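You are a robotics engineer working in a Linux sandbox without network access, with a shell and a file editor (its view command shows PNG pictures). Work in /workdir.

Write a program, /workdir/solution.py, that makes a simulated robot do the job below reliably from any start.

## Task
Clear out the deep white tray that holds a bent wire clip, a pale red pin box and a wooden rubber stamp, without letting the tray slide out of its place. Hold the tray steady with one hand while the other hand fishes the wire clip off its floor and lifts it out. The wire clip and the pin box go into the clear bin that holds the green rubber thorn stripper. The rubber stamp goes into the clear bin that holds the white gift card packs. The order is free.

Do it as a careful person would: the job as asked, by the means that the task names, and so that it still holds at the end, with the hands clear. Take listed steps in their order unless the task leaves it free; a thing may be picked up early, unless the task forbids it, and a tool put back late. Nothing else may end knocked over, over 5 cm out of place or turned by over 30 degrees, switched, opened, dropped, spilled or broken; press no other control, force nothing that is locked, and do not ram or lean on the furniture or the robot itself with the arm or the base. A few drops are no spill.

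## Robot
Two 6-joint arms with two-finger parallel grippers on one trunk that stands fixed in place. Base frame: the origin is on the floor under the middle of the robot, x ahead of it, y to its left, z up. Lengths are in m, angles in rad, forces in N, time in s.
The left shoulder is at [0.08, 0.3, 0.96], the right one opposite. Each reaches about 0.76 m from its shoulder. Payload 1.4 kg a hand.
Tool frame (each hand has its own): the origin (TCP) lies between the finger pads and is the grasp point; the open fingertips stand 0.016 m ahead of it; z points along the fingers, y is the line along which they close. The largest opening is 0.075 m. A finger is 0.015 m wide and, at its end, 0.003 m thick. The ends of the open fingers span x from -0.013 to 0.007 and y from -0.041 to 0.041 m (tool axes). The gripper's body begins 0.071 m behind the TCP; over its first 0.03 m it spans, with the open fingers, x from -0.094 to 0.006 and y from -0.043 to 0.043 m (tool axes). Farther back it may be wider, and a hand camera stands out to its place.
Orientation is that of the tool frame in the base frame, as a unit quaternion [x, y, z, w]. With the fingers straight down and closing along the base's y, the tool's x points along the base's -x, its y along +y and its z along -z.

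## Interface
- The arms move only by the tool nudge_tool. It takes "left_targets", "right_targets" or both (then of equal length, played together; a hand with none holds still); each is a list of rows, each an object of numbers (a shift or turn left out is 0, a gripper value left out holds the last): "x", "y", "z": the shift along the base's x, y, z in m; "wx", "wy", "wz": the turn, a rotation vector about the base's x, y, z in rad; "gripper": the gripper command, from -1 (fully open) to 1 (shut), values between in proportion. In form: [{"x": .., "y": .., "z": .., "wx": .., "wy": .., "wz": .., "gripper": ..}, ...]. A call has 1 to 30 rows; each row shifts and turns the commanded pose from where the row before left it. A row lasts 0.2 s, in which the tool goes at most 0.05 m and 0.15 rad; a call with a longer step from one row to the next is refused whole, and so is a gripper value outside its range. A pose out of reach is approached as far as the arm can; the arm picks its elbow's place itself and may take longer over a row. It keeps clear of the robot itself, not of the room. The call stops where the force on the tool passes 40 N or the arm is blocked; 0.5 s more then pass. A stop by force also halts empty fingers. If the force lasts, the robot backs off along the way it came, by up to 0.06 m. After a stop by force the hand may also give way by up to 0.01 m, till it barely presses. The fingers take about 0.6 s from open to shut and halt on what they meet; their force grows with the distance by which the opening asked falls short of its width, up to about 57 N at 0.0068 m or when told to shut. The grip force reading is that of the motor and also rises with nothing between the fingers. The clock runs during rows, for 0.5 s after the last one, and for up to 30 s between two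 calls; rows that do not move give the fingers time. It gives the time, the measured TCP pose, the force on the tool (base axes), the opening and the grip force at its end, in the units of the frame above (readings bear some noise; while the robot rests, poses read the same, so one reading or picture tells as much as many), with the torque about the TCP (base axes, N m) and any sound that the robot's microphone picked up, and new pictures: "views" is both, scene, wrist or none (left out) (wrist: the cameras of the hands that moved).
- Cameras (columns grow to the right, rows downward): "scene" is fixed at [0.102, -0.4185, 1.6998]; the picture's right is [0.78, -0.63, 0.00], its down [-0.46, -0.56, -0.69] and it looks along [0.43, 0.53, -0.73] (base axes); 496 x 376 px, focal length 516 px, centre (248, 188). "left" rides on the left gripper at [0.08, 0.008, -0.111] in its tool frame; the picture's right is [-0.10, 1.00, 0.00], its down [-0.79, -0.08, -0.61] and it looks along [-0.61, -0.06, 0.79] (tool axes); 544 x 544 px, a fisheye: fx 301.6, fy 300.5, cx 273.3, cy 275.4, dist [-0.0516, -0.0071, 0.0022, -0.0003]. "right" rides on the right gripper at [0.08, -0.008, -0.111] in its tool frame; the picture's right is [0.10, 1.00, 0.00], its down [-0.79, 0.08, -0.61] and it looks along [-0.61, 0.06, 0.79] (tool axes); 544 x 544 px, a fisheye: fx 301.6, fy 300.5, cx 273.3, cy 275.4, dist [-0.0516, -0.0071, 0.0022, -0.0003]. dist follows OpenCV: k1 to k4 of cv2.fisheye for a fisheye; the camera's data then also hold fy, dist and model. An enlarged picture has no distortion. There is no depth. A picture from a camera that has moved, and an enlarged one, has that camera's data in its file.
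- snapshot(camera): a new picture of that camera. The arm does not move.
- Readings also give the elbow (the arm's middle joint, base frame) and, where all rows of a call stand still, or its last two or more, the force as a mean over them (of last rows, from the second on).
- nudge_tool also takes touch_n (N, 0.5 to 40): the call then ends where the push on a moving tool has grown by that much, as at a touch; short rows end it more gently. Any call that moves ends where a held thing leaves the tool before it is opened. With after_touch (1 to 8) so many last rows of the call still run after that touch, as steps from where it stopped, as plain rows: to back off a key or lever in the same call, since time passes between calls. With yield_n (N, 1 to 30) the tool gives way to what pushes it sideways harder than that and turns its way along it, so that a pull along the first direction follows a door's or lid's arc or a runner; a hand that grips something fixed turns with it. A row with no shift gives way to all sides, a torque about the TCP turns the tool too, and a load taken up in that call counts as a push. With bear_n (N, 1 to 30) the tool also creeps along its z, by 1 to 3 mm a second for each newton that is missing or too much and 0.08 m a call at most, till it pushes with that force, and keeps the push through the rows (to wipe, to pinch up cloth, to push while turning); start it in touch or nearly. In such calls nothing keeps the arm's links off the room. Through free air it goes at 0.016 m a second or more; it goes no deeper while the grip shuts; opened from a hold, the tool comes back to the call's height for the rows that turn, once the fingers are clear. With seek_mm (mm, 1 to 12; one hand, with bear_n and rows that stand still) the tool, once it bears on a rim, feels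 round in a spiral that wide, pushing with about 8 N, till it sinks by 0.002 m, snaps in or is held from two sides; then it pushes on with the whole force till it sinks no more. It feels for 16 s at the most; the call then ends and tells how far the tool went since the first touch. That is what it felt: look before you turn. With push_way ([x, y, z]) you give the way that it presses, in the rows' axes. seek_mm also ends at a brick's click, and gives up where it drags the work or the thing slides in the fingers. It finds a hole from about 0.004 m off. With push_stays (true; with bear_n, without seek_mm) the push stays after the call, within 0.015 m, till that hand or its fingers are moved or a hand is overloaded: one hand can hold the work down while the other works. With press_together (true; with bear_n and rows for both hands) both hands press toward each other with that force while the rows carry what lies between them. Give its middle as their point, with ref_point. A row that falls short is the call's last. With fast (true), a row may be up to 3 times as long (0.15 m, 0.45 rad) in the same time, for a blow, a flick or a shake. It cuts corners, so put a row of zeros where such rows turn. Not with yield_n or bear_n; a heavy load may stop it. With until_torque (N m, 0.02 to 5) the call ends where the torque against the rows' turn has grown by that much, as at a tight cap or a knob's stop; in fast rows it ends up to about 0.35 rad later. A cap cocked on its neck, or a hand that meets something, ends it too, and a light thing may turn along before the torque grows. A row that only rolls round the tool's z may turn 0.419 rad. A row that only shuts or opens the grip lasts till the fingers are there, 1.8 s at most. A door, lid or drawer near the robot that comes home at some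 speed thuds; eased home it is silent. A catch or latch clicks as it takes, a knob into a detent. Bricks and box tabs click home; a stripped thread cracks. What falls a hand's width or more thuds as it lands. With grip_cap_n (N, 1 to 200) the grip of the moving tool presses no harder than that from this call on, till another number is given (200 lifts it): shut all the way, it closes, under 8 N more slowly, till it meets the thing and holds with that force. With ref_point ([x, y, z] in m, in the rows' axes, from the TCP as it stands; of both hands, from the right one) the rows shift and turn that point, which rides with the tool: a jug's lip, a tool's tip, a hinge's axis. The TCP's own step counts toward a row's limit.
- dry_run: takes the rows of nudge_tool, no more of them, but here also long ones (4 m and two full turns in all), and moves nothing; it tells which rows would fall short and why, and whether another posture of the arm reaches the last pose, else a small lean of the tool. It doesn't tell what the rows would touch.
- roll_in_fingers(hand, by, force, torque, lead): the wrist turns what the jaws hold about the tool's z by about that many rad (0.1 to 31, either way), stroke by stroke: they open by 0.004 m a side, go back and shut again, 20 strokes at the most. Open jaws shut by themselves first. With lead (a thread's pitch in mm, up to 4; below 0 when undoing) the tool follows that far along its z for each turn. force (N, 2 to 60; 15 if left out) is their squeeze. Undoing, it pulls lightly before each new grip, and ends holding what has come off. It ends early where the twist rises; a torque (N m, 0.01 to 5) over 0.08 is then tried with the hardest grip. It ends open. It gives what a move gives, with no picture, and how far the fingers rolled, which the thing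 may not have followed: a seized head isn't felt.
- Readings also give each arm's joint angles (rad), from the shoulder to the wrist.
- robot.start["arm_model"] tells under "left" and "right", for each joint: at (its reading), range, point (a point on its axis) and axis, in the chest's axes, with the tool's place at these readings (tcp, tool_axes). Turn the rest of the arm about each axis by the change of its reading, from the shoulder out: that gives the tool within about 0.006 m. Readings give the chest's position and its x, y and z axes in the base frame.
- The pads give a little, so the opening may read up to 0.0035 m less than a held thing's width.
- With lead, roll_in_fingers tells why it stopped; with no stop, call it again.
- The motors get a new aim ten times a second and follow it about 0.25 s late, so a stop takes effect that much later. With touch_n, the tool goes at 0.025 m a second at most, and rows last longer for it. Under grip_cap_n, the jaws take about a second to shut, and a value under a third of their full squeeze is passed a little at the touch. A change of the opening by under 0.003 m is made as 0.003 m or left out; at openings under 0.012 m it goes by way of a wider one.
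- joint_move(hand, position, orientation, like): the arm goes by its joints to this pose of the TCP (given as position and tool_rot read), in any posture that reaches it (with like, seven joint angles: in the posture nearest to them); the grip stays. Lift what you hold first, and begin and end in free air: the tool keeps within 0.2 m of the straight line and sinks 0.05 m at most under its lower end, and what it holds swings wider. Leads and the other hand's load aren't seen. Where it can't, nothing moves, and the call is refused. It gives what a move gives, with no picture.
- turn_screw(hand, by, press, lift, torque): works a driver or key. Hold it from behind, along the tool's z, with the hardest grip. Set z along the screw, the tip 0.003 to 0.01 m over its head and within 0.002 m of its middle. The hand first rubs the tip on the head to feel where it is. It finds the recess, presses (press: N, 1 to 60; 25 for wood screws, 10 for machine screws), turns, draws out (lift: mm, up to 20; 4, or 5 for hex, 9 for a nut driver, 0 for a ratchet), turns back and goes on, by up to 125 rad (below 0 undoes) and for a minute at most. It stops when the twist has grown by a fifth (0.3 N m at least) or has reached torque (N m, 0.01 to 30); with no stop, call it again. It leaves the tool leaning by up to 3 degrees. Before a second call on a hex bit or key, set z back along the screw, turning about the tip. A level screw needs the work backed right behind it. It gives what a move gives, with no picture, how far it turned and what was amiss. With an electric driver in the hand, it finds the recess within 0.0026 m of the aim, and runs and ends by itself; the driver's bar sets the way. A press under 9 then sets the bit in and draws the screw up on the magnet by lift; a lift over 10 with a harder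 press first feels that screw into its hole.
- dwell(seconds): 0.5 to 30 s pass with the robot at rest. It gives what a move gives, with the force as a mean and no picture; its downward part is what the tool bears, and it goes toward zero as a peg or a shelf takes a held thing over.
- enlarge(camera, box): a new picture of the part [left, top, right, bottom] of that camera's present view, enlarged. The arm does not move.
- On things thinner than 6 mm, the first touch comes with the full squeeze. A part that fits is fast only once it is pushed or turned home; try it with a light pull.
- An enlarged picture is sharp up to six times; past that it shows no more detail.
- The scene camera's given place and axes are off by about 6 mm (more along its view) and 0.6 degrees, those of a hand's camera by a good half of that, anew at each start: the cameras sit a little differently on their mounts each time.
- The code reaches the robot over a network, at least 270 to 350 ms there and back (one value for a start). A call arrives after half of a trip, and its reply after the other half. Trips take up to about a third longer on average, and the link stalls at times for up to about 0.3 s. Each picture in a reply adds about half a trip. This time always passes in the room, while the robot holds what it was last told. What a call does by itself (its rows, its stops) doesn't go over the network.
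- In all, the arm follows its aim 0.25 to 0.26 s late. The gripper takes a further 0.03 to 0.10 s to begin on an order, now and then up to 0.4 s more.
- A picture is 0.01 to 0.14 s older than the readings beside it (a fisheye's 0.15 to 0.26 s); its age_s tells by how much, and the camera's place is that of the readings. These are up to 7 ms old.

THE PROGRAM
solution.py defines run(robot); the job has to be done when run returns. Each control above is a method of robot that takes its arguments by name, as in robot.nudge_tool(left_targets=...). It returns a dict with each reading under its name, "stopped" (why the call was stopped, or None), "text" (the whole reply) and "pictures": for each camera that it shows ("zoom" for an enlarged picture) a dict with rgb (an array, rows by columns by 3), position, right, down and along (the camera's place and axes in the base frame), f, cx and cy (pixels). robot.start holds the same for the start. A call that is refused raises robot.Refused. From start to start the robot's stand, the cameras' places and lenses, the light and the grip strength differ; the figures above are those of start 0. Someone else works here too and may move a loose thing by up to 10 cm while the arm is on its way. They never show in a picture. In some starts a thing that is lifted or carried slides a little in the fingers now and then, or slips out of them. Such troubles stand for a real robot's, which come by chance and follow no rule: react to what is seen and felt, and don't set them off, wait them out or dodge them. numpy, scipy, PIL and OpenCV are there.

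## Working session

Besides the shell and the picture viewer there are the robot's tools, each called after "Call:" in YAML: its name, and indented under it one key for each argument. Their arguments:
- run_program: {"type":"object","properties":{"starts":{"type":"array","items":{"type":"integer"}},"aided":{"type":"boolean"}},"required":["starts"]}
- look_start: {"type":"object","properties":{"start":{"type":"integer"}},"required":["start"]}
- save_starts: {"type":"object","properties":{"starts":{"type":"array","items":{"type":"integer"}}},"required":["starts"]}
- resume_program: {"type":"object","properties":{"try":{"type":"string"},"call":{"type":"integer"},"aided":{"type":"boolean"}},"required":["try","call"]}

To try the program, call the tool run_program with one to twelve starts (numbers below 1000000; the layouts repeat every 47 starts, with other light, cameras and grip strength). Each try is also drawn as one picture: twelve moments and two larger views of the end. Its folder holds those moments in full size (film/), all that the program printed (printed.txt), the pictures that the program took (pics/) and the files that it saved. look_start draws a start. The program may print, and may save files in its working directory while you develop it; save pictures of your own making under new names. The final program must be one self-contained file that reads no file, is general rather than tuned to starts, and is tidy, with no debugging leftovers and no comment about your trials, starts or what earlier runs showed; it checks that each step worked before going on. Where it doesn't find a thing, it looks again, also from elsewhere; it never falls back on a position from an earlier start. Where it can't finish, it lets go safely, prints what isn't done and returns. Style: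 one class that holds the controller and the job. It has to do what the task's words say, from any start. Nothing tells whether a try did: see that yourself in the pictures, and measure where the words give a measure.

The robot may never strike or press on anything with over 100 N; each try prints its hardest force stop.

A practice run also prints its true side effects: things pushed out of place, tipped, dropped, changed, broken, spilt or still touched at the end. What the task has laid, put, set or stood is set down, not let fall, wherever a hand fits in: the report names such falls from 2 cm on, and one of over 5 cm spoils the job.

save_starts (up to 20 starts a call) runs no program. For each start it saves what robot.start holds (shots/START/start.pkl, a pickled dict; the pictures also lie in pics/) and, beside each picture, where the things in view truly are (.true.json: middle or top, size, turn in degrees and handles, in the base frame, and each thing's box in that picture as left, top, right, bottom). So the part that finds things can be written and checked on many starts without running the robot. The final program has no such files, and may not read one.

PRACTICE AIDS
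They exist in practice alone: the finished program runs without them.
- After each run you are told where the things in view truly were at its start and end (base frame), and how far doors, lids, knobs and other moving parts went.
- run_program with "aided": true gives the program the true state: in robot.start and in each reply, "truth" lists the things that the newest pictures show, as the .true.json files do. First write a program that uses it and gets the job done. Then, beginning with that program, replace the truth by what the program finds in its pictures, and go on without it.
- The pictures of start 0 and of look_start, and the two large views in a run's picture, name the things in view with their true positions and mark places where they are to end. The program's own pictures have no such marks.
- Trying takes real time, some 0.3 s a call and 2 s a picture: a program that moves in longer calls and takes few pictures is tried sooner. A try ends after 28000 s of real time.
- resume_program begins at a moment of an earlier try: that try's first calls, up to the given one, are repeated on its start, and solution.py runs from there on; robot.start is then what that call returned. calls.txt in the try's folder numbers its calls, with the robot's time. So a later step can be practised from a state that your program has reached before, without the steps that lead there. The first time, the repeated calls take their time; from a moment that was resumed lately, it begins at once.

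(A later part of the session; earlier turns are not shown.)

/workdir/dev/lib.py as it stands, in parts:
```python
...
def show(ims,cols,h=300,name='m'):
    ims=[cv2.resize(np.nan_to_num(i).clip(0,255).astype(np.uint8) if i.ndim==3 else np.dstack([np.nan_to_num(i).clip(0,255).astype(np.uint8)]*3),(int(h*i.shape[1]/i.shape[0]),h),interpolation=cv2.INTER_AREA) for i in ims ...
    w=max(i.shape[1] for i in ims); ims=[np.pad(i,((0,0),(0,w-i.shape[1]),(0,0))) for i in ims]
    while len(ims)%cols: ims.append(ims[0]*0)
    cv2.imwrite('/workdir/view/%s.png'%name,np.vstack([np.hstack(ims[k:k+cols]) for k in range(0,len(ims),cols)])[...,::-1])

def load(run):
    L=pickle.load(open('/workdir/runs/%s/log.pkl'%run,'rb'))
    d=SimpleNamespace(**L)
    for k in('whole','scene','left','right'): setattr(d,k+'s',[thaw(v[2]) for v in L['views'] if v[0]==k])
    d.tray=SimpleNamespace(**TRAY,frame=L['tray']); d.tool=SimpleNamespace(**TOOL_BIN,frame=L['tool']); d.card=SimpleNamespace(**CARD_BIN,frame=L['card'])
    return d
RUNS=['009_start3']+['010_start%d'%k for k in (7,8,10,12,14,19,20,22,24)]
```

```bash
cd /workdir && cat src/d_arm.py src/e_plan.py src/f_job.py
```

```text
# ---------------------------------------------------------------- arm kinematics

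def arm_chain(model, chest):
    moving = norm(model["axis"], axis=1) > 0.5
    axes = np.array(model["axis"])[moving] @ chest[:3, :3].T
    tool = Rotation.from_matrix(np.transpose(model["tool_axes"])).as_matrix()
    return SimpleNamespace(
        moving=moving, zero=np.array(model["at"])[moving], limits=np.array(model["range"])[moving],
        axes=axes / norm(axes, axis=1, keepdims=True), tool=chest @ pose(model["tcp"], tool),
        points=carry(chest, np.array(model["point"])[moving]))


def corrected(chain, errors):
    """The chain with offsets of its six joints, of its stand and of its tool."""
    pivot = pose([*WORK_MIDDLE, TABLE])
    stand = nudged(pivot, errors[6:12]) @ inv(pivot)
    return SimpleNamespace(
        zero=chain.zero - errors[:6], limits=chain.limits, axes=chain.axes @ stand[:3, :3].T,
        points=carry(stand, chain.points), tool=stand @ chain.tool @ nudged(np.eye(4), errors[12:]))


def forward(chain, joints):
    """The tool's pose and its Jacobian."""
    frame, points, axes = np.eye(4), [], []
    for k, (point, axis) in enumerate(zip(chain.points, chain.axes)):
        rotation = turn((joints[..., k, None] - chain.zero[k]) * axis)
        frame = frame @ pose(point - rotation @ point, rotation)
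        points.append(frame[..., :3, :3] @ point + frame[..., :3, 3])
        axes.append(frame[..., :3, :3] @ axis)
    frame = frame @ chain.tool
    points, axes = np.stack(points, -1), np.stack(axes, -1)
    levers = np.cross(axes, frame[..., :3, 3:] - points, axis=-2)
    return frame, np.concatenate([levers, axes], -2)


def inverse(chain, frames, seed):
    """Joint angles for the tool poses, and how far (rad) they stay from the joints' ends."""
    joints = np.broadcast_to(seed, frames.shape[:-2] + (6,))
    weights = np.array([1, 1, 1, 0.2, 0.2, 0.2])
    for _ in range(14):
        reached, jacobian = forward(chain, joints)
        error = step_between(reached, frames) * weights
        jacobian = jacobian * weights[:, None]
        transposed = np.swapaxes(jacobian, -1, -2)
        damping = (1e-5 + 0.5 * (error ** 2).sum(-1))[..., None, None] * np.eye(6)
        step = np.linalg.solve(transposed @ jacobian + damping, transposed @ error[..., None])[..., 0]
        joints = np.clip(joints + step, chain.limits[:, 0] + STRETCH, chain.limits[:, 1])
    spare = np.minimum(joints - chain.limits[:, 0] - STRETCH, chain.limits[:, 1] - joints).min(-1)
    return joints, np.where(norm(error, axis=-1) < 5e-4, spare, -1.0)


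# ---------------------------------------------------------------- choosing grips and places

CELL = 0.0015
MARGINS = CELL * np.array([0, 1, 2, 3, 4, 6, 8, 11])
GROUND = level_plane(pose([0.55, 0, 0]), (0.3, 0.6), CELL)


def cells_of(points):
    cells = np.clip(np.round((points[..., :2] - GROUND[0, 0, :2]) / CELL), 0, np.array(GROUND.shape[:2]) - 1)
    return tuple(np.moveaxis(cells.astype(int), -1, 0))


def cloud_of(thing):
    points = carry(thing.frame, thing.points)
    return (points[:, None] + np.unique(thing.radius * grid([-1, 0, 1], [-1, 0, 1], [1]), axis=0)).reshape(-1, 3)


def ground_of(containers, clouds):
    """For each cell and margin: the top of the walls and clouds within that margin.  Floors are left out."""
    heights = np.zeros(GROUND.shape[:2], np.float32)
    for container in containers:
        local = np.abs((GROUND - container.frame[:3, 3]) @ container.frame[:3, :2]) - container.half + CORNER
        outward = norm(np.maximum(local, 0), axis=-1) + np.minimum(local.max(-1), 0) - CORNER
        wall = container.rim + BEAD + np.minimum(outward + BEAD, 0) / container.lean
        np.maximum(heights, wall, out=heights, where=(outward < BEAD) & (wall > FLOOR), casting="unsafe")
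    for cloud in clouds:
        np.maximum.at(heights, cells_of(cloud), cloud[:, 2])
    discs = (cv2.getStructuringElement(cv2.MORPH_ELLIPSE, (2 * round(margin / CELL) + 1,) * 2) for margin in MARGINS)
    return np.dstack([cv2.dilate(heights, disc) for disc in discs])


def clearance(ground, points):
    """The least distance of each set of points from the ground; below 0 where they are in it."""
    gaps = points[..., 2:].astype(np.float32) - ground[cells_of(points)]
    margins = MARGINS.astype(np.float32)
    return np.where(gaps > 0, np.hypot(gaps, margins), margins + 0.1 * gaps).min((-1, -2))


def room_score(gaps, enough):
    return np.minimum(gaps, enough) + 2 * np.minimum(gaps - 0.004, 0)


def reach_score(hand, tools):
    return -0.04 * ramp(inverse(hand.model, tools, hand.home)[1], SPARE, 0) ** 2


def improve(rate, samples, spread, groups, rng):
    """The best sample of each group, bettered by random steps, and its score."""
    scores = rate(samples)
    leaders = [np.flatnonzero(groups == group) for group in np.unique(groups)]
    samples = np.array([samples[members[np.argsort(-scores[members])[np.arange(3) % len(members)]]]
                        for members in leaders])
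    for shrink in np.geomspace(1, 0.25, 6):
        steps = rng.normal(size=(len(samples), 48, len(spread))) * spread * shrink
        steps[:, :3] = 0
        trials = np.tile(samples, (1, 16, 1)) + steps
        scores = rate(trials.reshape(-1, len(spread))).reshape(len(samples), -1)
        samples = np.take_along_axis(trials, np.argsort(-scores)[:, :3, None], 1)
    return samples[:, 0], scores.max(1)


def pinch(thing, tools, openings):
    """The tool poses centred on what lies between the fingers, its width, and how sure a hold it gives."""
    local = carry(inv(tools) @ thing.frame, thing.points[:700])
    x, y, z = np.moveaxis(local, -1, 0)
    sloping = np.interp(-z, -FINGER[:, 0], FINGER[:, 1])
    depth = np.minimum(np.minimum(FINGER_EDGE - x, 0.8 * (x - sloping)), FINGER_TIP - 0.002 - z)
    between = (depth > -0.004) & (np.abs(y) < openings[:, None] / 2)
    reaches, worths, contacts = [], [], []
    for sign in (-1, 1):
        reach = np.where(between, sign * y, -0.01).max(-1, keepdims=True)
        worth = np.where(between, np.minimum(depth, 0.008) - 1.2 * (reach - sign * y), -0.03)
        weights = np.exp(worth / 0.0015)
        reaches.append(reach[:, 0])
        worths.append(0.0015 * np.log(weights.sum(-1)))
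        contacts.append((weights[..., None] * local).sum(1) / weights.sum(1, keepdims=True))
    askew = norm((contacts[0] - contacts[1])[:, ::2], axis=1)
    lever = norm(carry(tools, np.mean(contacts, 0)[:, None])[:, 0, :2] - thing.frame[:2, 3], axis=1)
    centred = tools @ pose(np.outer(reaches[1] - reaches[0], [0, 0.5, 0]))
    return centred, sum(reaches) + 2 * thing.radius, np.minimum(*worths) - 0.3 * askew - 0.05 * lever


def plan_grips(hand, thing, floor, ground, ground_without, rng):
    """A good grip from each side that the arm can come from, the best first."""
    def grips(samples):
        openings = np.clip(samples[:, 5], 0.016, FULL_OPENING)
        tools, widths, hold = pinch(thing, pose(samples[:, :3], tool_axes(samples[:, 3], samples[:, 4])), openings)
        return tools, openings, widths, hold

    def rate(samples):
        tools, openings, widths, hold = grips(samples)
        scores = hold + room_score((openings - widths) / 2, 0.012) * 0.3 - 0.02 * openings - 1
        fair = np.argsort(-scores)[:700]
        tools, openings, widths = tools[fair], openings[fair], widths[fair]
        points = carry(tools, hand_points(openings))
        closing = clearance(ground_without, carry(tools, finger_points((openings + widths) / 2)))
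        scores[fair] += 1 + room_score(np.minimum(clearance(ground, points), closing), 0.011)
        scores[fair] += 2 * np.minimum(points[..., 2].min(-1) - floor - 0.004, 0) + reach_score(hand, tools)
        return scores

    count = 4000
    holds = carry(thing.frame, rng.choice(thing.holds, count)) + rng.normal(0, 0.003, (count, 3))
    holds[:, 2] = np.maximum(holds[:, 2], floor + 0.018)
    headings = hand.facing(thing.frame) + rng.uniform(-70, 70, count)
    samples = np.column_stack([holds, headings, rng.uniform(18, 48, count), rng.uniform(0.02, FULL_OPENING, count)])
    samples, scores = improve(rate, samples, [0.003, 0.003, 0.003, 5, 3, 0.005], (headings - headings.min()) // 24, rng)
    tools, openings, widths, _ = grips(samples)
    return [SimpleNamespace(tool=tools[k], opening=openings[k], width=widths[k], score=scores[k])
            for k in np.argsort(-scores)]


def plan_place(hand, thing, held, opening, container, ground, leave, rng):
    """The pose of the tool that sets the thing, held so, low and level in the container.

    It tries to leave a patch of floor free whose radius is leave.
    """
    patches = level_plane(container.frame, container.half - 0.03, 0.008).reshape(-1, 3)
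    radii = CELL * ndimage.distance_transform_edt(ground[..., 0] < FLOOR + 0.012)[cells_of(patches)]
    patches, radii = patches[radii >= min(0.025, radii.max()), :2], radii[radii >= min(0.025, radii.max())]

    def places(samples):
        frames = pose(np.pad(samples[:, :2], [(0, 0), (0, 1)]), tool_axes(samples[:, 2], samples[:, 3]) @ held[:3, :3])
        frames = raised(frames, FLOOR - underside(thing, frames))
        points = carry(frames, np.vstack([thing.corners, thing.points[:150]]))
        perch = np.maximum((ground[..., 0][cells_of(points)] - points[..., 2]).max(-1), 0)
        return raised(frames, perch), points + perch[:, None, None] * UP, perch

    def rate(samples):
        frames, points, perch = places(samples)
        gaps = clearance(ground, points) - thing.radius
        scores = 0.012 * np.tanh(gaps / 0.007) - 0.5 * perch - 1
        if leave:
            apart = norm(points[:, :50, None, :2] - patches, axis=-1).min(1)
            scores += 1.5 * np.minimum(np.minimum(apart, radii).max(-1) - leave, 0)
        scores -= 0.04 * np.maximum(lean_of(thing, frames) - 0.03, 0) + ~inside(container, frames[:, :3, 3])
        fair = np.argsort(-scores)[:500]
        tools = frames[fair] @ inv(held)
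        points = carry(tools, hand_points(opening))
        scores[fair] += 1 + room_score(clearance(ground, points), 0.009) + reach_score(hand, tools)
        scores[fair] += 2 * np.minimum(points[..., 2].min(-1) - FLOOR - 0.002, 0)
        return scores

    count = 3000
    spots = carry(container.frame, np.pad(rng.uniform(-1, 1, (count, 2)) * (container.half - 0.025), [(0, 0), (0, 1)]))
    headings = hand.facing(container.frame) + rng.uniform(-87, 87, count)
    tilts = np.arange(15.0, 56)
    leans = lean_of(thing, pose(np.zeros(3), tool_axes(0.0, tilts) @ held[:3, :3]))
    tilts = np.clip(tilts[leans.argmin()] + rng.normal(0, 5, count), 15, 60)
    samples, scores = improve(rate, np.column_stack([spots[:, :2], headings, tilts]), [0.005, 0.005, 6, 2],
                              (headings - headings.min()) // 44, rng)
    frames, _, perch = places(samples)
    best = scores.argmax()
    return SimpleNamespace(tool=frames[best] @ inv(held), perch=perch[best], score=scores[best])


def plan_wall_grip(hand, tray, opening, ground, avoid):
    """The pose of the tool that takes the tray's wall between the fingers, far from the points to avoid."""
    points = rim_points()
    straight = (np.abs(points[:, :2]) < tray.half - 0.03).any(1)
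    along = (np.roll(points, -1, 0) - points)[straight][::2] @ tray.frame[:3, :3].T
    along /= norm(along, axis=1, keepdims=True)
    points = carry(tray.frame, points[straight][::2]) - 0.006 * UP
    headings = np.degrees(np.arctan2(along[:, 1], along[:, 0]))[:, None, None] + np.array([[0], [180]])
    axes = turn(tray.lean * along)[:, None, None] @ tool_axes(headings, np.arange(20.0, 50, 3))
    tools = pose(points[:, None, None], axes).reshape(-1, 4, 4)
    points = carry(tools, hand_points(opening))
    apart = cKDTree(avoid).query(points[:, ::3])[0].min(1)
    scores = room_score(clearance(ground, points), 0.008) + reach_score(hand, tools)
    scores += 0.02 * apart + np.minimum(apart - 0.04, 0)
    return SimpleNamespace(tool=tools[scores.argmax()], score=scores.max())


# ---------------------------------------------------------------- the controller and the job

class Unfinished(Exception):
    """A step that could not be done."""


class TrayJob:
    # Spread of the errors of an arm: its joints, its stand (shift, turn), its tool (shift, turn).
    ARM_ERRORS = np.r_[np.radians([1.2, 2.5, 2.8, 3.0, 1.5, 3.0]), [0.009] * 3, np.radians([0.5] * 3),
                       [0.0015] * 3, np.radians([0.5] * 3)]
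    TRAY_ERRORS = np.r_[0.005, 0.005, 0.012, np.radians([0.6, 0.6, 1.5])]

    def __init__(self, robot):
        self.robot, self.state = robot, robot.start
        self.rng = np.random.default_rng(0)
        self.left, self.right = self.new_hand("left", 1), self.new_hand("right", -1)
        self.scene = view_of(robot.start["pictures"]["scene"])
        self.scene.cast = colour_cast(self.scene)
        self.tray, self.tool_bin, self.card_bin = (SimpleNamespace(**vars(s)) for s in (TRAY, TOOL_BIN, CARD_BIN))

    def new_hand(self, side, sign):
        start = self.robot.start
        chain = arm_chain(start["arm_model"][side], pose(start["chest position"], np.transpose(start["chest axes"])))
        tool = pose(start[side + "_position"], Rotation.from_quat(start[side + "_tool_rot"]).as_matrix())
        hand = SimpleNamespace(
            side=side, sign=sign, chain=chain, model=chain, errors=np.zeros(18), cast=None,
            covariance=np.diag(self.ARM_ERRORS ** 2), mount=inv(tool) @ view_of(start["pictures"][side]).frame)
        hand.aim = self.joints(hand)
        return hand

    # ------------------------------------------------------------ moving

    def joints(self, hand):
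        return np.array(self.state[hand.side + "_joint angles"])[hand.chain.moving]

    def where(self, hand):
        return forward(hand.model, self.joints(hand))[0]

    def width(self, hand):
        return self.state[hand.side + "_grip_width"]

    def send(self, hand, aims, opening=None, **options):
        """Plays these joint aims as rows.  False if the arm was stopped on the way."""
        frames = forward(hand.chain, np.vstack([hand.aim, aims]))[0]
        rows = []
        for step in step_between(frames[:-1], frames[1:]):
            count = int(max(norm(step[:3]) / 0.049, norm(step[3:]) / 0.149)) + 1
            rows += [dict(zip(("x", "y", "z", "wx", "wy", "wz"), (step / count).tolist())) for _ in range(count)]
        if opening is not None:
            rows[0]["gripper"] = float(1 - 2 * opening / FULL_OPENING)
        for first in range(0, len(rows), 30):
            self.state = self.robot.nudge_tool(**{hand.side + "_targets": rows[first:first + 30]}, **options)
            if self.state["stopped"] or any("out of reach" in key for key in self.state):
                hand.aim = self.joints(hand)
                return False
        hand.aim = aims[-1]
        return True

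    def move(self, hand, *goals, pace=0.03, opening=None):
        """Straight lines through the goals, which are true poses of the tool."""
        path = [forward(hand.model, hand.aim)[0]]
        for goal in goals:
            step = step_between(path[-1], goal)
            count = int(max(norm(step[:3]) / pace, norm(step[3:]) / min(0.12, 5 * pace))) + 1
            path.extend(nudged(path[-1], np.linspace(0, step, count + 1)[1:]))
        return self.send(hand, inverse(hand.model, np.array(path[1:]), hand.aim)[0], opening)

    def settle(self, hand, goal, tolerance=0.002, press=0.012):
        """Leads the soft arm by what it still lacks of the goal, downward by press at most."""
        limit = np.repeat([0.015, 0.07], 3)
        for _ in range(4):
            error = step_between(self.where(hand), goal)
            if norm(error[:3]) < tolerance and norm(error[3:]) < 15 * tolerance:
                break
            lead = np.clip(step_between(goal, forward(hand.model, hand.aim)[0]) + error, -limit, limit)
            lead[2] = max(lead[2], -press)
            self.move(hand, nudged(goal, lead), pace=0.004)
        return norm(self.where(hand)[:3, 3] - goal[:3, 3])

    def grip(self, hand, opening, force=None):
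        options = {} if force is None else {"grip_cap_n": force}
        self.send(hand, hand.aim[None], opening, **options)
        return self.width(hand)

    def park(self, hand):
        here = self.where(hand)
        rest = pose([0.35, 0.3 * hand.sign, TABLE + 0.16], tool_axes(0.0, 45.0))
        self.move(hand, rest, pace=0.045, opening=FULL_OPENING)

    # ------------------------------------------------------------ looking

    def zoom(self, point, radius):
        """The scene camera's enlarged picture of a place."""
        height, width = self.scene.rgb.shape[:2]
        half = max(radius * self.scene.focal[0] / norm(point - self.scene.frame[:3, 3]) / height, 1 / 12)
        half = min(half, 0.5) * np.array([width, height])
        middle = np.clip(project(self.scene, point), half, [width, height] - half)
        box = [int(round(value)) for value in (*(middle - half), *(middle + half))]
        view = view_of(self.robot.enlarge(camera="scene", box=box)["pictures"]["zoom"], self.scene.frame)
        view.cast = self.scene.cast
        return view

    def look(self, hand):
        """A picture from the hand; the tray's rim in it corrects the model of the arm."""
        self.send(hand, hand.aim[None], views="wrist")
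        picture = self.state["pictures"][hand.side]
        if hand.cast is None:
            pictures = (self.robot.start["pictures"][hand.side], picture)
            hand.mount = pose(-fit_fingers([view_of(p, hand.mount) for p in pictures])) @ hand.mount
        view = view_of(picture, self.where(hand) @ hand.mount)
        tray = self.tray.frame
        cameras = [forward(corrected(hand.chain, hand.errors + change), self.joints(hand))[0] @ hand.mount
                   for change in 1e-5 * np.eye(18)]
        effect = step_between(tray, view.frame @ inv(cameras) @ tray).T / 1e-5
        hand.covariance[:6, :6] += np.radians(0.25) ** 2 * np.eye(6)
        fit = fit_rim(view, tray, effect @ hand.covariance @ effect.T, self.rng)
        view.anchored = fit.score > 40
        self.lastfit = fit
        if view.anchored:
            rows = fit.jacobian[fit.seen] @ effect
            gain = hand.covariance @ rows.T @ inv(rows @ hand.covariance @ rows.T + 4 * np.eye(len(rows)))
            hand.errors = hand.errors + gain @ fit.jacobian[fit.seen] @ fit.step
            hand.covariance = hand.covariance - gain @ rows @ hand.covariance
            hand.model = corrected(hand.chain, hand.errors)
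            view.frame = self.where(hand) @ hand.mount
        if hand.cast is None:
            hand.cast = colour_cast(view)
        view.cast = hand.cast
        return view

    def look_from(self, hand, eye, sights):
        """Takes the hand's camera to near the eye, turned so that the sights show above the fingers."""
        axes = tool_axes(*grid(np.arange(-90, 91, 15.0), np.arange(20, 71, 10.0), np.arange(-120, 121, 30.0)).T)
        tools = pose(eye - axes @ hand.mount[:3, 3], axes)
        lowest = carry(tools, hand_points(FULL_OPENING))[..., 2].min(-1)
        tools = raised(tools, np.maximum(SAFE_HEIGHT - lowest, 0))
        joints, spare = inverse(hand.model, tools, hand.aim)
        rays = carry(inv(tools @ hand.mount), sights)
        rays /= norm(rays, axis=-1, keepdims=True)
        missed = (ramp(rays[..., 2], 0.75, 0.5) + ramp(rays[..., 1], -0.2, 0.2)).mean(-1)
        cost = missed + 0.03 * norm(joints - hand.aim, axis=1)
        cost += 5 * np.maximum(SAFE_HEIGHT - lowest, 0) + 10 * ramp(spare, 0.2, -0.5)
        self.move(hand, tools[cost.argmin()], pace=0.04)
        return self.look(hand)

    def find_containers(self):
        whole = self.scene
        yaws = np.arange(-90, 90, 3.0)
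        centre = np.array([0.56, 0.02])
        found = find_outline(whole, self.tray, centre, 0.12, yaws, 0.002)
        view = self.zoom(found.frame[:3, 3], 0.15)
        fit = fit_rim(view, found.frame, np.diag(self.TRAY_ERRORS ** 2), self.rng)
        seen = nudged(found.frame, fit.step)
        self.tray.frame = pose([*seen[:2, 3], self.tray.rim], about_z(yaw_of(seen)))
        self.scene.frame = self.tray.frame @ inv(seen) @ self.scene.frame
        for b, dy in ((self.tool_bin, 0.215), (self.card_bin, -0.205)):
            c = self.tray.frame[:3, 3] + [0.02, dy, 0]
            view = self.zoom(c, 0.14)
            b.frame = find_outline(view, b, c[:2], 0.02, np.arange(-3, 3.1, 0.5), 0.001).frame
```

```bash
cd /workdir && cat dev/dbg.py dev/lib.py dev/tail_exp3.py dev/p1.py; ls runs | tail -30; ls src_old
```

```text
import pickle
np.set_printoptions(linewidth=200,suppress=True,precision=1)
class Dbg(TrayJob):
    def __init__(s,robot):
        s.log=[];s.views=[];super().__init__(robot)
    def send(s,hand,aims,opening=None,**o):
        a0=hand.aim;q0=s.joints(hand);r=super().send(hand,aims,opening,**o)
        s.log.append(dict(h=hand.side,a0=a0,q0=q0,aims=aims,q=s.joints(hand),T=s.where(hand),r={k:v for k,v in s.state.items() if k!='pictures'},o=o,op=opening))
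        if not r: print('STOP',s.state['text'][:300])
        return r
    def look(s,hand):
        p=s.where(hand);v=super().look(hand);d=step_between(p,s.where(hand))
        print(' look',hand.side,'sc %.0f'%s.lastfit.score,d[:3]*1e3,np.degrees(d[3:]))
        s.views.append((hand.side,len(s.log),{**vars(v),'rgb':np.nan_to_num(v.rgb).astype(np.uint8)},s.where(hand)));return v
    def zoom(s,p,r):
        v=super().zoom(p,r); s.views.append(('scene',len(s.log),{**vars(v),'rgb':v.rgb.astype(np.uint8)},None));return v
    def rep(s,tag,hand,goal):
        e=step_between(goal,s.where(hand)); r=s.state
        print(tag,'t%.0f'%r['time_s'],'n',len(s.log),'err',e[:3]*1e3,np.degrees(e[3:]),'F',r[hand.side+'_ft_force'],'w',r[hand.side+'_grip_width'],r[hand.side+'_grasp_force'],[l for l in r['text'].split('\n') if not l.startswith(('left_','right_','chest','time_s')) and 'allow a turn' not in l and l] or '')
    def at(s,hand,p,head,tilt,roll=0.,auto=True):
        t=tilt+np.arange(0,30,1.); F=pose(p,tool_axes(head+0*t,t,roll)); sp=inverse(hand.model,F,hand.aim)[1]
        k=np.argmax(sp>0.08)
        if k or sp[0]<=0.08: print('  tilt %.0f -> %.0f'%(tilt,t[k]),'%.2f'%sp[k])
        return F[k]
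    def go(s,tag,hand,*G,settle=True,**k):
        s.move(hand,*G,**k)
        if settle: e=step_between(G[-1],s.where(hand)); print('   first',e[:3]*1e3,end=' '); s.settle(hand,G[-1])
        if settle: s.rep(tag,hand,G[-1])
    def save(s): pickle.dump(dict(log=s.log,views=s.views,tray=s.tray.frame,tool=s.tool_bin.frame,card=s.card_bin.frame,scene=s.scene.frame,err={h.side:h.errors for h in(s.left,s.right)}),open('log.pkl','wb'))
def run(robot):
    j=Dbg(robot)
    try: job(j)
    finally: j.save()
import pickle,json,time,glob,sys,os
exec(''.join(open(f).read() for f in sorted(glob.glob('/workdir/src/[a-y]_*.py'))))
sys.path.insert(0,'/workdir/dev')
from cam import dots
np.set_printoptions(linewidth=200,suppress=True,precision=1)
def pic(f):
    p=json.load(open(f[:-4]+'.json')); p['rgb']=cv2.imread(f)[...,::-1].copy(); return p
def thaw(v):
    v=SimpleNamespace(**v); v.rgb=v.rgb.astype(np.float32)
    if v.fisheye is not None:
        r,c=np.indices(v.rgb.shape[:2]); v.rgb[np.hypot(c-v.centre[0],r-v.centre[1])>0.985*v.focal[0]]=np.nan
    return v
def freeze(v): return {**vars(v),'rgb':np.nan_to_num(v.rgb).astype(np.uint8)}
def show(ims,cols,h=300,name='m'):
    ims=[cv2.resize(np.nan_to_num(i).clip(0,255).astype(np.uint8) if i.ndim==3 else np.dstack([np.nan_to_num(i).clip(0,255).astype(np.uint8)]*3),(int(h*i.shape[1]/i.shape[0]),h),interpolation=cv2.INTER_AREA) for i in ims]
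    w=max(i.shape[1] for i in ims); ims=[np.pad(i,((0,0),(0,w-i.shape[1]),(0,0))) for i in ims]
    while len(ims)%cols: ims.append(ims[0]*0)
    cv2.imwrite('/workdir/view/%s.png'%name,np.vstack([np.hstack(ims[k:k+cols]) for k in range(0,len(ims),cols)])[...,::-1])

def load(run):
    L=pickle.load(open('/workdir/runs/%s/log.pkl'%run,'rb'))
    d=SimpleNamespace(**L)
    for k in('whole','scene','left','right'): setattr(d,k+'s',[thaw(v[2]) for v in L['views'] if v[0]==k])
    d.tray=SimpleNamespace(**TRAY,frame=L['tray']); d.tool=SimpleNamespace(**TOOL_BIN,frame=L['tool']); d.card=SimpleNamespace(**CARD_BIN,frame=L['card'])
    return d
RUNS=['009_start3']+['010_start%d'%k for k in (7,8,10,12,14,19,20,22,24)]
import pickle
np.set_printoptions(linewidth=200,suppress=True,precision=1)
class Dbg(TrayJob):
    def __init__(s,robot):
        s.log=[];s.views=[];super().__init__(robot)
    def send(s,hand,aims,opening=None,**o):
        a0=hand.aim;q0=s.joints(hand);r=super().send(hand,aims,opening,**o)
        s.log.append(dict(h=hand.side,a0=a0,q0=q0,aims=aims,q=s.joints(hand),T=s.where(hand),r={k:v for k,v in s.state.items() if k!='pictures'},o=o,op=opening))
        if not r: print('STOP',s.state['text'][:300])
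        return r
    def look(s,hand):
        p=s.where(hand);v=super().look(hand);d=step_between(p,s.where(hand))
        print(hand.side[0]+'%.0f/%.0f'%(s.lastfit.score,norm(d[:3])*1e3),end=' ')
        s.views.append((hand.side,len(s.log),{**vars(v),'rgb':np.nan_to_num(v.rgb).astype(np.uint8)},s.where(hand)));return v
    def zoom(s,p,r):
        v=super().zoom(p,r); s.views.append(('scene',len(s.log),{**vars(v),'rgb':v.rgb.astype(np.uint8)},None));return v
    def rep(s,tag,hand,goal):
        e=step_between(goal,s.where(hand)); r=s.state
        print(tag,'t%.0f'%r['time_s'],'n',len(s.log),'err',e[:3]*1e3,np.degrees(e[3:]),'F',r[hand.side+'_ft_force'],'w',r[hand.side+'_grip_width'],r[hand.side+'_grasp_force'],[l for l in r['text'].split('\n') if not l.startswith(('left_','right_','chest','time_s')) and 'allow a turn' not in l and l] or '')
    def at(s,hand,p,head,tilt,roll=0.,auto=True):
        t=tilt+np.arange(0,30,1.); F=pose(p,tool_axes(head+0*t,t,roll)); sp=inverse(hand.model,F,hand.aim)[1]
        k=np.argmax(sp>0.08)
        if k or sp[0]<=0.08: print('  tilt %.0f -> %.0f'%(tilt,t[k]),'%.2f'%sp[k])
        return F[k]
    def go(s,tag,hand,*G,settle=True,**k):
        s.move(hand,*G,**k)
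        if settle: e=step_between(G[-1],s.where(hand)); print('   first',e[:3]*1e3,end=' '); s.settle(hand,G[-1])
        if settle: s.rep(tag,hand,G[-1])
    def save(s): pickle.dump(dict(log=s.log,views=s.views,tray=s.tray.frame,tool=s.tool_bin.frame,card=s.card_bin.frame,scene=s.scene.frame,err={h.side:h.errors for h in(s.left,s.right)}),open('log.pkl','wb'))
def run(robot):
    j=Dbg(robot)
    try: job(j)
    finally: j.save()
def job(j):
    L,R=j.left,j.right
    j.park(L);j.park(R)
    v=view_of(j.robot.snapshot(camera='scene')['pictures']['scene']);v.cast=j.scene.cast
    j.views.append(('whole',0,{**vars(v),'rgb':v.rgb.astype(np.uint8)},None))
    j.find_containers()
    def pts(*cs): return np.vstack([carry(c.frame,grid([-c.half[0],0,c.half[0]],[-c.half[1],0,c.half[1]],[-.03])) for c in cs])
    for h,b in((R,j.card_bin),(L,j.tool_bin)):
        c=b.frame[:3,3]*[1,1,0]+[0,0,TABLE];t=j.tray.frame[:3,3]*[1,1,0]+[0,0,TABLE]
        for eye,s in((t+[-.07,.13*h.sign,.27],pts(j.tray)),(c+[-.02,.13*h.sign,.21],pts(b,b,j.tray)),(c+[-.17,0,.19],pts(b,b,j.tray)),(c+[-.06,-.13*h.sign,.22],pts(b)),(t+[-.03,.05*h.sign,.22],pts(j.tray))):
            v=j.look_from(h,eye,s)
            if j.robot.start.get('x'): print((v.frame[:3,3]-eye)*1e3)
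        j.park(h)
exec(open('/workdir/dev/lib.py').read())
rng=np.random.default_rng(int(sys.argv[2]) if len(sys.argv)>2 else 0)
st=pickle.load(open('shots/0/start.pkl','rb'))
def mk(side,sign):
    ch=arm_chain(st['arm_model'][side],pose(st['chest position'],np.transpose(st['chest axes'])))
    h=SimpleNamespace(model=ch,home=np.array([0,.8,1.2,.5,1.57,0]),facing=lambda f:np.degrees(np.arctan2(f[1,3]-.3*sign,f[0,3]-.08)))
    return h
L,R=mk('left',1),mk('right',-1)
def ht(T): 
    z=T[:3,2]; return 'h%.0f t%.0f'%(np.degrees(np.arctan2(z[1],z[0])),np.degrees(np.arccos(-z[2])))
d=load(RUNS[int(sys.argv[1])]); c=d.tray.frame[:3,3]*[1,1,0]
box,stamp,clip=pin_box(),rubber_stamp(),wire_clip()
box.frame=pose(c+[0,-.015,.924]);stamp.frame=pose(c+[0,-.075,.93]);clip.frame=pose(c+[0,.0625,.911])
cont=[contents_of(d.card,[d.scenes[2]]+d.rights[:4],d.tray),contents_of(d.tool,[d.scenes[1]]+d.lefts[:4],d.tray)]
C=[d.tray,d.card,d.tool];things=[stamp,box,clip]
for t,h,b in((stamp,R,d.card),(box,L,d.tool),(clip,L,d.tool)):
    t0=time.time();g0=ground_of(C,cont+[cloud_of(o) for o in things if o is not t]);g=ground_of(C,cont+[cloud_of(o) for o in things]);t1=time.time()
    G=plan_grips(h,t,FLOOR,g,g0,rng);print(t.name,'ground %.1f grips %.1f'%(t1-t0,time.time()-t1));best=None
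    for p in G[:3]:
        held=inv(p.tool)@t.frame;t0=time.time();op=p.width+.014
        q=plan_place(h,t,held,op,b,g0,.042 if t is box else 0,rng);F=q.tool@held
        print('  %.1f'%(p.score*1e3),(p.tool[:3,3]-c)*1e3,ht(p.tool),'op %.0f w %.0f'%(p.opening*1e3,p.width*1e3),'cl %.1f'%(1e3*clearance(g,carry(p.tool,hand_points(p.opening)))),'hold %.1f'%(1e3*pinch(t,p.tool[None],np.array([p.opening]))[2][0]),
         '| %.1f'%(q.score*1e3),(F[:3,3]-b.frame[:3,3]*[1,1,0])*1e3,ht(q.tool),'perch %.0f lean %.0f cl %.1f %.1f'%(q.perch*1e3,np.degrees(lean_of(t,F)),1e3*clearance(g0,carry(F,t.points)),1e3*clearance(g0,carry(q.tool,hand_points(op)))),'%.1fs'%(time.time()-t0))
        if best is None or p.score+q.score>best[0]: best=(p.score+q.score,F,p)
    if t is clip:
        w=plan_wall_grip(R,d.tray,.03,g,carry(raised(best[2].tool,np.array([0,.05,.1])),hand_points(.03)).reshape(-1,3));print('wall %.1f'%(w.score*1e3),(w.tool[:3,3]-c)*1e3,ht(w.tool),w.tool[:3,1]*100)
    t.frame=best[1]

g=ground_of(C,cont+[cloud_of(o) for o in things])[...,0]
i,j=cells_of(c)
cv2.imwrite('/tmp/g%s.png'%sys.argv[1],cv2.applyColorMap((np.clip(g[i-70:i+90,j-200:j+210]-FLOOR,0,.095)/.095*255).astype(np.uint8),cv2.COLORMAP_JET)[::-1,::-1])
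003_start5
004_start2
005_start0
005_start1
005_start11
005_start13
005_start19
005_start20
005_start21
005_start24
005_start26
005_start4
005_start6
005_start9
006_start2
007_start2
008_start2
008_start21
008_start9
009_start3
010_start10
010_start12
010_start14
010_start19
010_start20
010_start22
010_start24
010_start7
010_start8
a_geo.py
b_things.py
c_pic.py
d_arm.py
f_job.py
```

```bash
cd /workdir && cat dev/tail_exp2.py; cat runs/007_start2/printed.txt | head -80; cat shots/0/pics/*scene.true.json 2>/dev/null | head -c 3000; ls shots/0 shots/0/pics
```

```text
import pickle
np.set_printoptions(linewidth=200,suppress=True,precision=1)
class Dbg(TrayJob):
    def __init__(s,robot):
        s.log=[];s.views=[];super().__init__(robot)
    def send(s,hand,aims,opening=None,**o):
        a0=hand.aim;q0=s.joints(hand);r=super().send(hand,aims,opening,**o)
        s.log.append(dict(h=hand.side,a0=a0,q0=q0,aims=aims,q=s.joints(hand),T=s.where(hand),r={k:v for k,v in s.state.items() if k!='pictures'},o=o,op=opening))
        if not r: print('STOP',s.state['text'][:300])
        return r
    def look(s,hand):
        p=s.where(hand);v=super().look(hand);d=step_between(p,s.where(hand))
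        print(' look',hand.side,'sc %.0f'%s.lastfit.score,d[:3]*1e3,np.degrees(d[3:]))
        s.views.append((hand.side,len(s.log),{**vars(v),'rgb':np.nan_to_num(v.rgb).astype(np.uint8)},s.where(hand)));return v
    def zoom(s,p,r):
        v=super().zoom(p,r); s.views.append(('scene',len(s.log),{**vars(v),'rgb':v.rgb.astype(np.uint8)},None));return v
    def rep(s,tag,hand,goal):
        e=step_between(goal,s.where(hand)); r=s.state
        print(tag,'t%.0f'%r['time_s'],'n',len(s.log),'err',e[:3]*1e3,np.degrees(e[3:]),'F',r[hand.side+'_ft_force'],'w',r[hand.side+'_grip_width'],r[hand.side+'_grasp_force'],[l for l in r['text'].split('\n') if not l.startswith(('left_','right_','chest','time_s')) and 'allow a turn' not in l and l] or '')
    def at(s,hand,p,head,tilt,roll=0.,auto=True):
        t=tilt+np.arange(0,30,1.); F=pose(p,tool_axes(head+0*t,t,roll)); sp=inverse(hand.model,F,hand.aim)[1]
        k=np.argmax(sp>0.08)
        if k or sp[0]<=0.08: print('  tilt %.0f -> %.0f'%(tilt,t[k]),'%.2f'%sp[k])
        return F[k]
    def go(s,tag,hand,*G,settle=True,**k):
        s.move(hand,*G,**k)
        if settle: e=step_between(G[-1],s.where(hand)); print('   first',e[:3]*1e3,end=' '); s.settle(hand,G[-1])
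        if settle: s.rep(tag,hand,G[-1])
    def save(s): pickle.dump(dict(log=s.log,views=s.views,tray=s.tray.frame,tool=s.tool_bin.frame,card=s.card_bin.frame,scene=s.scene.frame,err={h.side:h.errors for h in(s.left,s.right)}),open('log.pkl','wb'))
def run(robot):
    j=Dbg(robot)
    try: job(j)
    finally: j.save()
def job(j):
    L,R=j.left,j.right
    j.park(L);j.park(R);j.find_containers()
    c=j.tray.frame[:3,3]*[1,1,0]
    j.move(L,j.at(L,c+[-.04,.10,1.11],-25,50,90));j.look(L)
    # free air beside the table
    base=j.at(L,[.47,.1+c[1],1.03],-15,44)
    j.move(L,raised(base,.06),opening=.03)
    def lag(): return step_between(j.where(L),forward(L.model,L.aim)[0])[:3]*1e3
    for pace in(.03,.012,.005):
        out=[]
        for k in range(3):
            j.move(L,raised(base,.05));a=lag();j.move(L,base,pace=pace);out.append('%s>%s'%(a[2].round(1),lag()))
        print('pace',pace,*out)
    for pace,d in((.03,-.003),(.001,-.003),(.03,.003),(.001,.003)):
        out=[]
        for k in range(4):
            j.move(L,raised(forward(L.model,L.aim)[0],d),pace=pace);out.append(lag()[2])
        print('steps',pace,d,np.array(out))
    out=[]
    for o in(.01,.03,0,.03):
        j.grip(L,o);out.append(lag()[2])
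    print('grip',np.array(out))
    P=c+[.033,.047,0]
    up=j.at(L,P+[0,0,1.0],-15,40);j.move(L,raised(up,.02),up,opening=.012);j.look(L)
    g=j.at(L,P+[0,0,.935],-15,34);j.move(L,g,pace=.012);j.look(L);print('tilt',np.degrees(np.arccos(-g[2,2])))
    out=[]
    for k in range(9):
        g=raised(g,-.004);j.move(L,g,pace=.002);out.append((g[2,3]*1e3,j.where(L)[2,3]*1e3,j.state['left_ft_force'][2]))
    print(np.array(out).T);j.look(L);print(j.where(L)[:3,3]*1e3)
    j.move(L,up)
[537.9  20.8   0. ] [  21. -204.    0.] [ 21. 215.   0.] -0.10706991776531907
 look right sc 103 [-3.7 -2.7 -1. ] [ 0.9  0.6 -1.8]
 look right sc 72 [-0.5  3.6 -0.8] [ 0.1 -0.   0.4]
 look right sc 93 [-1.4 -1.3 -1.5] [-0.8  0.  -0.7]
   first [-1.9  0.1 -9.8] stamp t27 n 14 err [-0.  -0.8  0.5] [ 0.3 -0.2 -0.1] F [-2.8, 0.8, -0.4] w 0.0549 0.1 
 look right sc 83 [-2.5 -0.7 -0.3] [ 0.  -0.1 -0.3]
stamp t32 n 18 err [ 0.4 -0.6 -0.9] [-0.2  0.3  0. ] F [-5.7, -1.4, -1.9] w 0.0549 0.1 
grip t34 n 19 err [-0.9 -1.3 -6.2] [-0.2  1.   0.1] F [-11.6, -4.2, -0.8] w 0.0255 21.5 
  tilt 38 -> 43 0.12
   first [-1.9  1.1  2.9] lift t41 n 24 err [ -3.9  -0.9 -14.3] [-0.7  2.3  0.1] F [2.7, 0.4, 0.4] w 0.0255 20.3 
 look right sc 75 [ 1.5 -0.6 -0.2] [-0.  -0.2  0.1]
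  tilt 38 -> 44 0.14
   first [-3.8  1.9  1.4] carry t50 n 30 err [ -1.4  -0.7 -13.8] [-0.4  1.6 -0.1] F [9.2, 3.8, 4.2] w 0.0255 20.5 
 look right sc 27 [-0.3 -0.1 -2.2] [-0.1  0.3 -0. ]
   first [-3.9  0.8 -5.5] down t56 n 34 err [0.3 0.2 1. ] [ 0.  -0.2 -0. ] F [-1.9, 0.6, -1.6] w 0.0255 20.1 
 look right sc 23 [0. 0. 0.] [0. 0. 0.]
open t58 n 36 err [ 1.  -0.   1.3] [ 0.2 -0.4 -0.3] F [0.2, 0.8, -0.7] w 0.0546 0.0 
 look left sc 102 [-2.3  1.8  1.5] [ 1.2 -0.4  0.7]
 look left sc 64 [-0.5 -3.2  0.6] [-0.2 -0.2 -0.1]
  tilt 40 -> 41 0.20
 look left sc 110 [-0.2  1.1 -5.5] [ 0.5 -0.3  0.3]
   first [-1.8 -2.8 -5.3] box t89 n 53 err [ 0.8 -0.2  1.7] [-0.3 -0.3  0.1] F [6.0, -4.7, 1.5] w 0.0661 0.2 
 look left sc 76 [-0.9  0.3 -1. ] [-0.   0.5 -0.1]
box t90 n 54 err [-0.   0.1  0.7] [-0.3  0.2 -0.1] F [5.6, -4.4, 1.3] w 0.0661 0.2 
grip t93 n 55 err [-0.3 -0.9  3.2] [-0.6  0.2 -0.2] F [-2.4, 2.5, 0.2] w 0.0395 13.5 
  tilt 38 -> 43 0.14
   first [-1.4  0.  -0.4] lift t95 n 56 err [-1.4  0.  -0.4] [-0.7  0.5  0.1] F [-5.4, 5.4, -4.1] w 0.0395 13.4 
 look left sc 84 [ 0.7 -0.3  1.6] [-0.2 -0.3  0.2]
   first [-3.3 -2.  -7.7] carry t104 n 62 err [1.4 0.3 3.8] [-0.2 -0.5 -0.1] F [2.2, -0.9, 0.9] w 0.0395 13.7 
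 look left sc 60 [-1.  -1.3 -0. ] [-0.  -0.  -0.2]
   first [-2.9  0.2  4.4] down t112 n 68 err [ 2.5 -0.   2.6] [-0.1 -0.3  0. ] F [-2.3, -0.1, 4.6] w 0.0395 13.5 
 look left sc 40 [0. 0. 0.] [0. 0. 0.]
open t115 n 70 err [ 2.5 -0.2  3.6] [-0.2 -0.4  0. ] F [-0.7, -0.9, -0.1] w 0.0525 0.0 
  tilt 30 -> 38 0.10
 look right sc 88 [0.5 0.1 0.6] [-0.  -0.2  0. ]
   first [-0.5 -0.7 -5.6] hold t129 n 79 err [0.6 0.6 2. ] [ 0.1 -0.4  0.1] F [5.1, 2.5, 1.2] w 0.0347 0.1 
 look right sc 88 [-1.5 -0.3  0. ] [-0.3  0.2 -0.4]
hold t132 n 81 err [-1.1  0.3  0.9] [-0.1  0.1 -0.3] F [0.8, -0.1, 0.1] w 0.0347 0.0 
pinch t135 n 82 err [-1.2 -0.   1.6] [-0.1 -0.1 -0.4] F [1.2, 1.7, 0.0] w 0.0028 13.1 
 look right sc 91 [ 1.2  1.3 -2. ] [ 0.1  0.1 -0.2]
 look left sc 63 [ 0.4  1.  -1.9] [0.4 0.1 0.3]
   first [ 4.4 -2.9 11. ] clip t148 n 92 err [-0.4 -2.6 -2.8] [-0.5 -0.3 -0.6] F [0.1, -0.8, 2.9] w 0.0297 0.1 
 look left sc 57 [-2.6 -5.   1.1] [ 0.6  0.  -0.6]
clip t154 n 97 err [-0.9 -1.4 -0.9] [-0.4  0.6  0. ] F [-3.5, -4.6, 1.8] w 0.0294 0.1 
touch t155 n 98 err [ 0.3 -4.9  3.2] [-1.  -0.4 -0.5] F [2.7, -1.5, 1.3] w 0.0297 0.1 
touch t156 n 99 err [ 1.7 -5.1  5.8] [-1.1 -0.8 -0.4] F [8.6, -3.9, 2.6] w 0.0297 0.1 
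touch t157 n 100 err [ 2.6 -6.   8.4] [-1.2 -1.2 -0.5] F [6.1, -2.5, 4.5] w 0.0297 0.1 
touch t158 n 101 err [ 4.1 -6.5 11.2] [-1.6 -1.6 -0.4] F [8.9, -3.7, 5.5] w 0.0297 0.1 
   first [-0.4 -1.5 -0.9] clip t161 n 103 err [ 0.3 -1.1 -0.2] [-0.2 -0.1 -0.1] F [-0.5, -0.1, -0.2] w 0.0297 0.1 
 look left sc 51 [ 0.1  0.7 -0.7] [ 0.5 -0.1 -0.1]
grip t164 n 105 err [-0.4  0.5  0.5] [ 0.5  0.  -0.1] F [-1.6, 0.4, 0.1] w 0.0028 22.2 
 look left sc 46 [ 0.9 -0.4  0.3] [ 0.1 -0.3  0. ]
   first [-2.6 -0.6  2.2] lift t173 n 111 err [ 1.6 -0.1 -5. ] [0.1 0.4 0.1] F [6.5, -2.3, 2.8] w 0.0028 21.4 
 look left sc 72 [ 1.9 -6.3 -1.9] [-0.3  0.1 -0.1]
   first [-0.7 -0.7 -6.5] carry t178 n 114 err [-0.4  0.6 -0.7] [ 0.1  0.2 -0.2] F [7.3, 1.2, 2.8] w 0.0028 21.5 
 look left sc 101 [ 0.2 -1.2  1.2] [-0.4 -0.   0. ]
  tilt 30 -> 39 0.09
{"time_s": 0.0, "things": [{"name": "rubber stamp", "centre": [0.54, -0.005, 0.943], "size": [0.062, 0.03, 0.078], "yaw": 0.0, "tilt": 0, "foot_top_z": [0.904, 0.982], "box": [272, 222, 306, 263]}, {"name": "card bin", "centre": [0.56, -0.135, 0.934], "size": [0.135, 0.19, 0.068], "yaw": 90.0, "tilt": 0, "foot_top_z": [0.9, 0.968], "box": [285, 223, 416, 346]}, {"name": "ribbon tray", "centre": [0.54, 0.07, 0.936], "size": [0.245, 0.15, 0.072], "yaw": 90.0, "tilt": 0, "foot_top_z": [0.9, 0.972], "box": [197, 157, 336, 281]}, {"name": "bent wire clip", "centre": [0.547, 0.125, 0.913], "size": [0.075, 0.06, 0.024], "yaw": 90.0, "tilt": 3, "foot_top_z": [0.899, 0.927], "box": [229, 193, 257, 221]}, {"name": "tool bin", "centre": [0.56, 0.285, 0.934], "size": [0.146, 0.2, 0.068], "yaw": 90.0, "tilt": 0, "foot_top_z": [0.9, 0.968], "box": [150, 111, 262, 203]}, {"name": "pin box", "centre": [0.54, 0.055, 0.924], "size": [0.1, 0.04, 0.04], "yaw": 0.0, "tilt": 0,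 "foot_top_z": [0.904, 0.944], "box": [242, 202, 295, 249]}, {"name": "gold ring", "centre": [0.529, -0.179, 0.912], "size": [0.023, 0.023, 0.004], "yaw": -150.0, "tilt": 0, "foot_top_z": [0.91, 0.914]}, {"name": "lace roll", "centre": [0.488, 0.325, 0.921], "size": [0.042, 0.042, 0.034], "yaw": 89.0, "tilt": 0, "foot_top_z": [0.904, 0.938], "box": [159, 152, 180, 176]}, {"name": "gold ring", "centre": [0.528, -0.165, 0.915], "size": [0.023, 0.023, 0.004], "yaw": -90.0, "tilt": 0, "foot_top_z": [0.913, 0.917], "box": [341, 305, 353, 316]}, {"name": "gold ring", "centre": [0.527, -0.156, 0.909], "size": [0.023, 0.023, 0.004], "yaw": 150.0, "tilt": 0, "foot_top_z": [0.908, 0.911]}, {"name": "gold ring", "centre": [0.529, -0.156, 0.912], "size": [0.023, 0.023, 0.004], "yaw": -130.0, "tilt": 0, "foot_top_z": [0.91, 0.914]}, {"name": "ring tub", "centre": [0.54, -0.167, 0.926], "size": [0.052, 0.06, 0.044], "yaw": 90.0, "tilt": 0, "foot_top_z": [0.904, 0.948], "box": [330, 279, 377, 329]}, {"name": "gold ring", "centre": [0.552, -0.17, 0.915], "size": [0.023, 0.023, 0.004], "yaw": -110.0, "tilt": 0, "foot_top_z": [0.913, 0.917], "box": [352, 299, 364, 310]}, {"name": "key bunch", "centre": [0.603, -0.251, 0.908], "size": [0.069, 0.075, 0.016], "yaw": 0.0, "tilt": 0, "foot_top_z": [0.9, 0.916]}, {"name": "gold ring", "centre": [0.551, -0.156, 0.912], "size": [0.023, 0.023, 0.004], "yaw": -170.0, "tilt": 0, "foot_top_z": [0.91, 0.914], "box": [346, 295, 358, 306]}, {"name": "gift card pack", "centre": [0.54, -0.128, 0.942], "size": [0.018, 0.055, 0.075], "yaw": 90.0, "tilt": 26, "foot_top_z": [0.904, 0.979], "box": [315, 266, 362, 301]}]}shots/0:
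pics
start.pkl

shots/0/pics:
000_left.json
000_left.png
000_left.true.json
000_right.json
000_right.png
000_right.true.json
000_scene.json
000_scene.png
000_scene.true.json
```

View /workdir/start0/pics/000_scene.png

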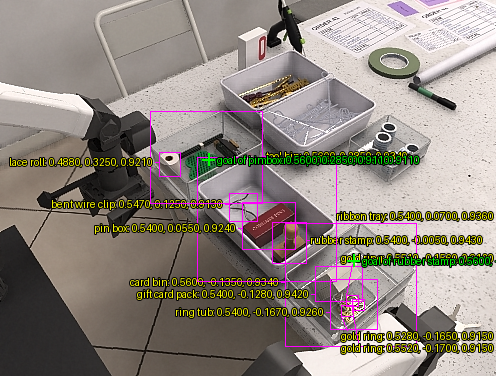

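```bash
cd /workdir && ls runs/007_start2 runs/007_start2/pics | head -80; python3 - <<'E'
exec(open('/workdir/dev/lib.py').read())
d=load(RUNS[1])
show([v.rgb for v in d.lefts[:4]]+[d.scenes[1].rgb,d.scenes[2].rgb],3,480)
E
python3 -c "
import json
for t in json.load(open('/workdir/shots/0/pics/000_scene.true.json'))['things']: print({k:v for k,v in t.items() if k!='box'})
print([k for k in json.load(open('/workdir/shots/0/pics/000_scene.true.json'))])
" | grep -v 'gold ring'
```

```text
runs/007_start2:
calls.txt
film
film.png
log.pkl
pics
printed.txt
solution.py

runs/007_start2/pics:
000_left.json
000_left.png
000_right.json
000_right.png
000_scene.json
000_scene.png
003_zoom.json
003_zoom.png
004_zoom.json
004_zoom.png
006_zoom.json
006_zoom.png
008_right.json
008_right.png
011_right.json
011_right.png
014_right.json
014_right.png
022_right.json
022_right.png
034_right.json
034_right.png
042_right.json
042_right.png
043_zoom.json
043_zoom.png
048_right.json
048_right.png
053_zoom.json
053_zoom.png
056_left.json
056_left.png
058_left.json
058_left.png
061_left.json
061_left.png
073_left.json
073_left.png
077_left.json
077_left.png
084_left.json
084_left.png
092_left.json
092_left.png
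097_right.json
097_right.png
105_right.json
105_right.png
109_right.json
109_right.png
111_left.json
111_left.png
120_left.json
120_left.png
133_left.json
133_left.png
135_left.json
135_left.png
142_left.json
142_left.png
143_zoom.json
143_zoom.png
147_left.json
147_left.png
151_zoom.json
151_zoom.png
{'name': 'rubber stamp', 'centre': [0.54, -0.005, 0.943], 'size': [0.062, 0.03, 0.078], 'yaw': 0.0, 'tilt': 0, 'foot_top_z': [0.904, 0.982]}
{'name': 'card bin', 'centre': [0.56, -0.135, 0.934], 'size': [0.135, 0.19, 0.068], 'yaw': 90.0, 'tilt': 0, 'foot_top_z': [0.9, 0.968]}
{'name': 'ribbon tray', 'centre': [0.54, 0.07, 0.936], 'size': [0.245, 0.15, 0.072], 'yaw': 90.0, 'tilt': 0, 'foot_top_z': [0.9, 0.972]}
{'name': 'bent wire clip', 'centre': [0.547, 0.125, 0.913], 'size': [0.075, 0.06, 0.024], 'yaw': 90.0, 'tilt': 3, 'foot_top_z': [0.899, 0.927]}
{'name': 'tool bin', 'centre': [0.56, 0.285, 0.934], 'size': [0.146, 0.2, 0.068], 'yaw': 90.0, 'tilt': 0, 'foot_top_z': [0.9, 0.968]}
{'name': 'pin box', 'centre': [0.54, 0.055, 0.924], 'size': [0.1, 0.04, 0.04], 'yaw': 0.0, 'tilt': 0, 'foot_top_z': [0.904, 0.944]}
{'name': 'lace roll', 'centre': [0.488, 0.325, 0.921], 'size': [0.042, 0.042, 0.034], 'yaw': 89.0, 'tilt': 0, 'foot_top_z': [0.904, 0.938]}
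{'name': 'ring tub', 'centre': [0.54, -0.167, 0.926], 'size': [0.052, 0.06, 0.044], 'yaw': 90.0, 'tilt': 0, 'foot_top_z': [0.904, 0.948]}
{'name': 'key bunch', 'centre': [0.603, -0.251, 0.908], 'size': [0.069, 0.075, 0.016], 'yaw': 0.0, 'tilt': 0, 'foot_top_z': [0.9, 0.916]}
{'name': 'gift card pack', 'centre': [0.54, -0.128, 0.942], 'size': [0.018, 0.055, 0.075], 'yaw': 90.0, 'tilt': 26, 'foot_top_z': [0.904, 0.979]}
['time_s', 'things']
```

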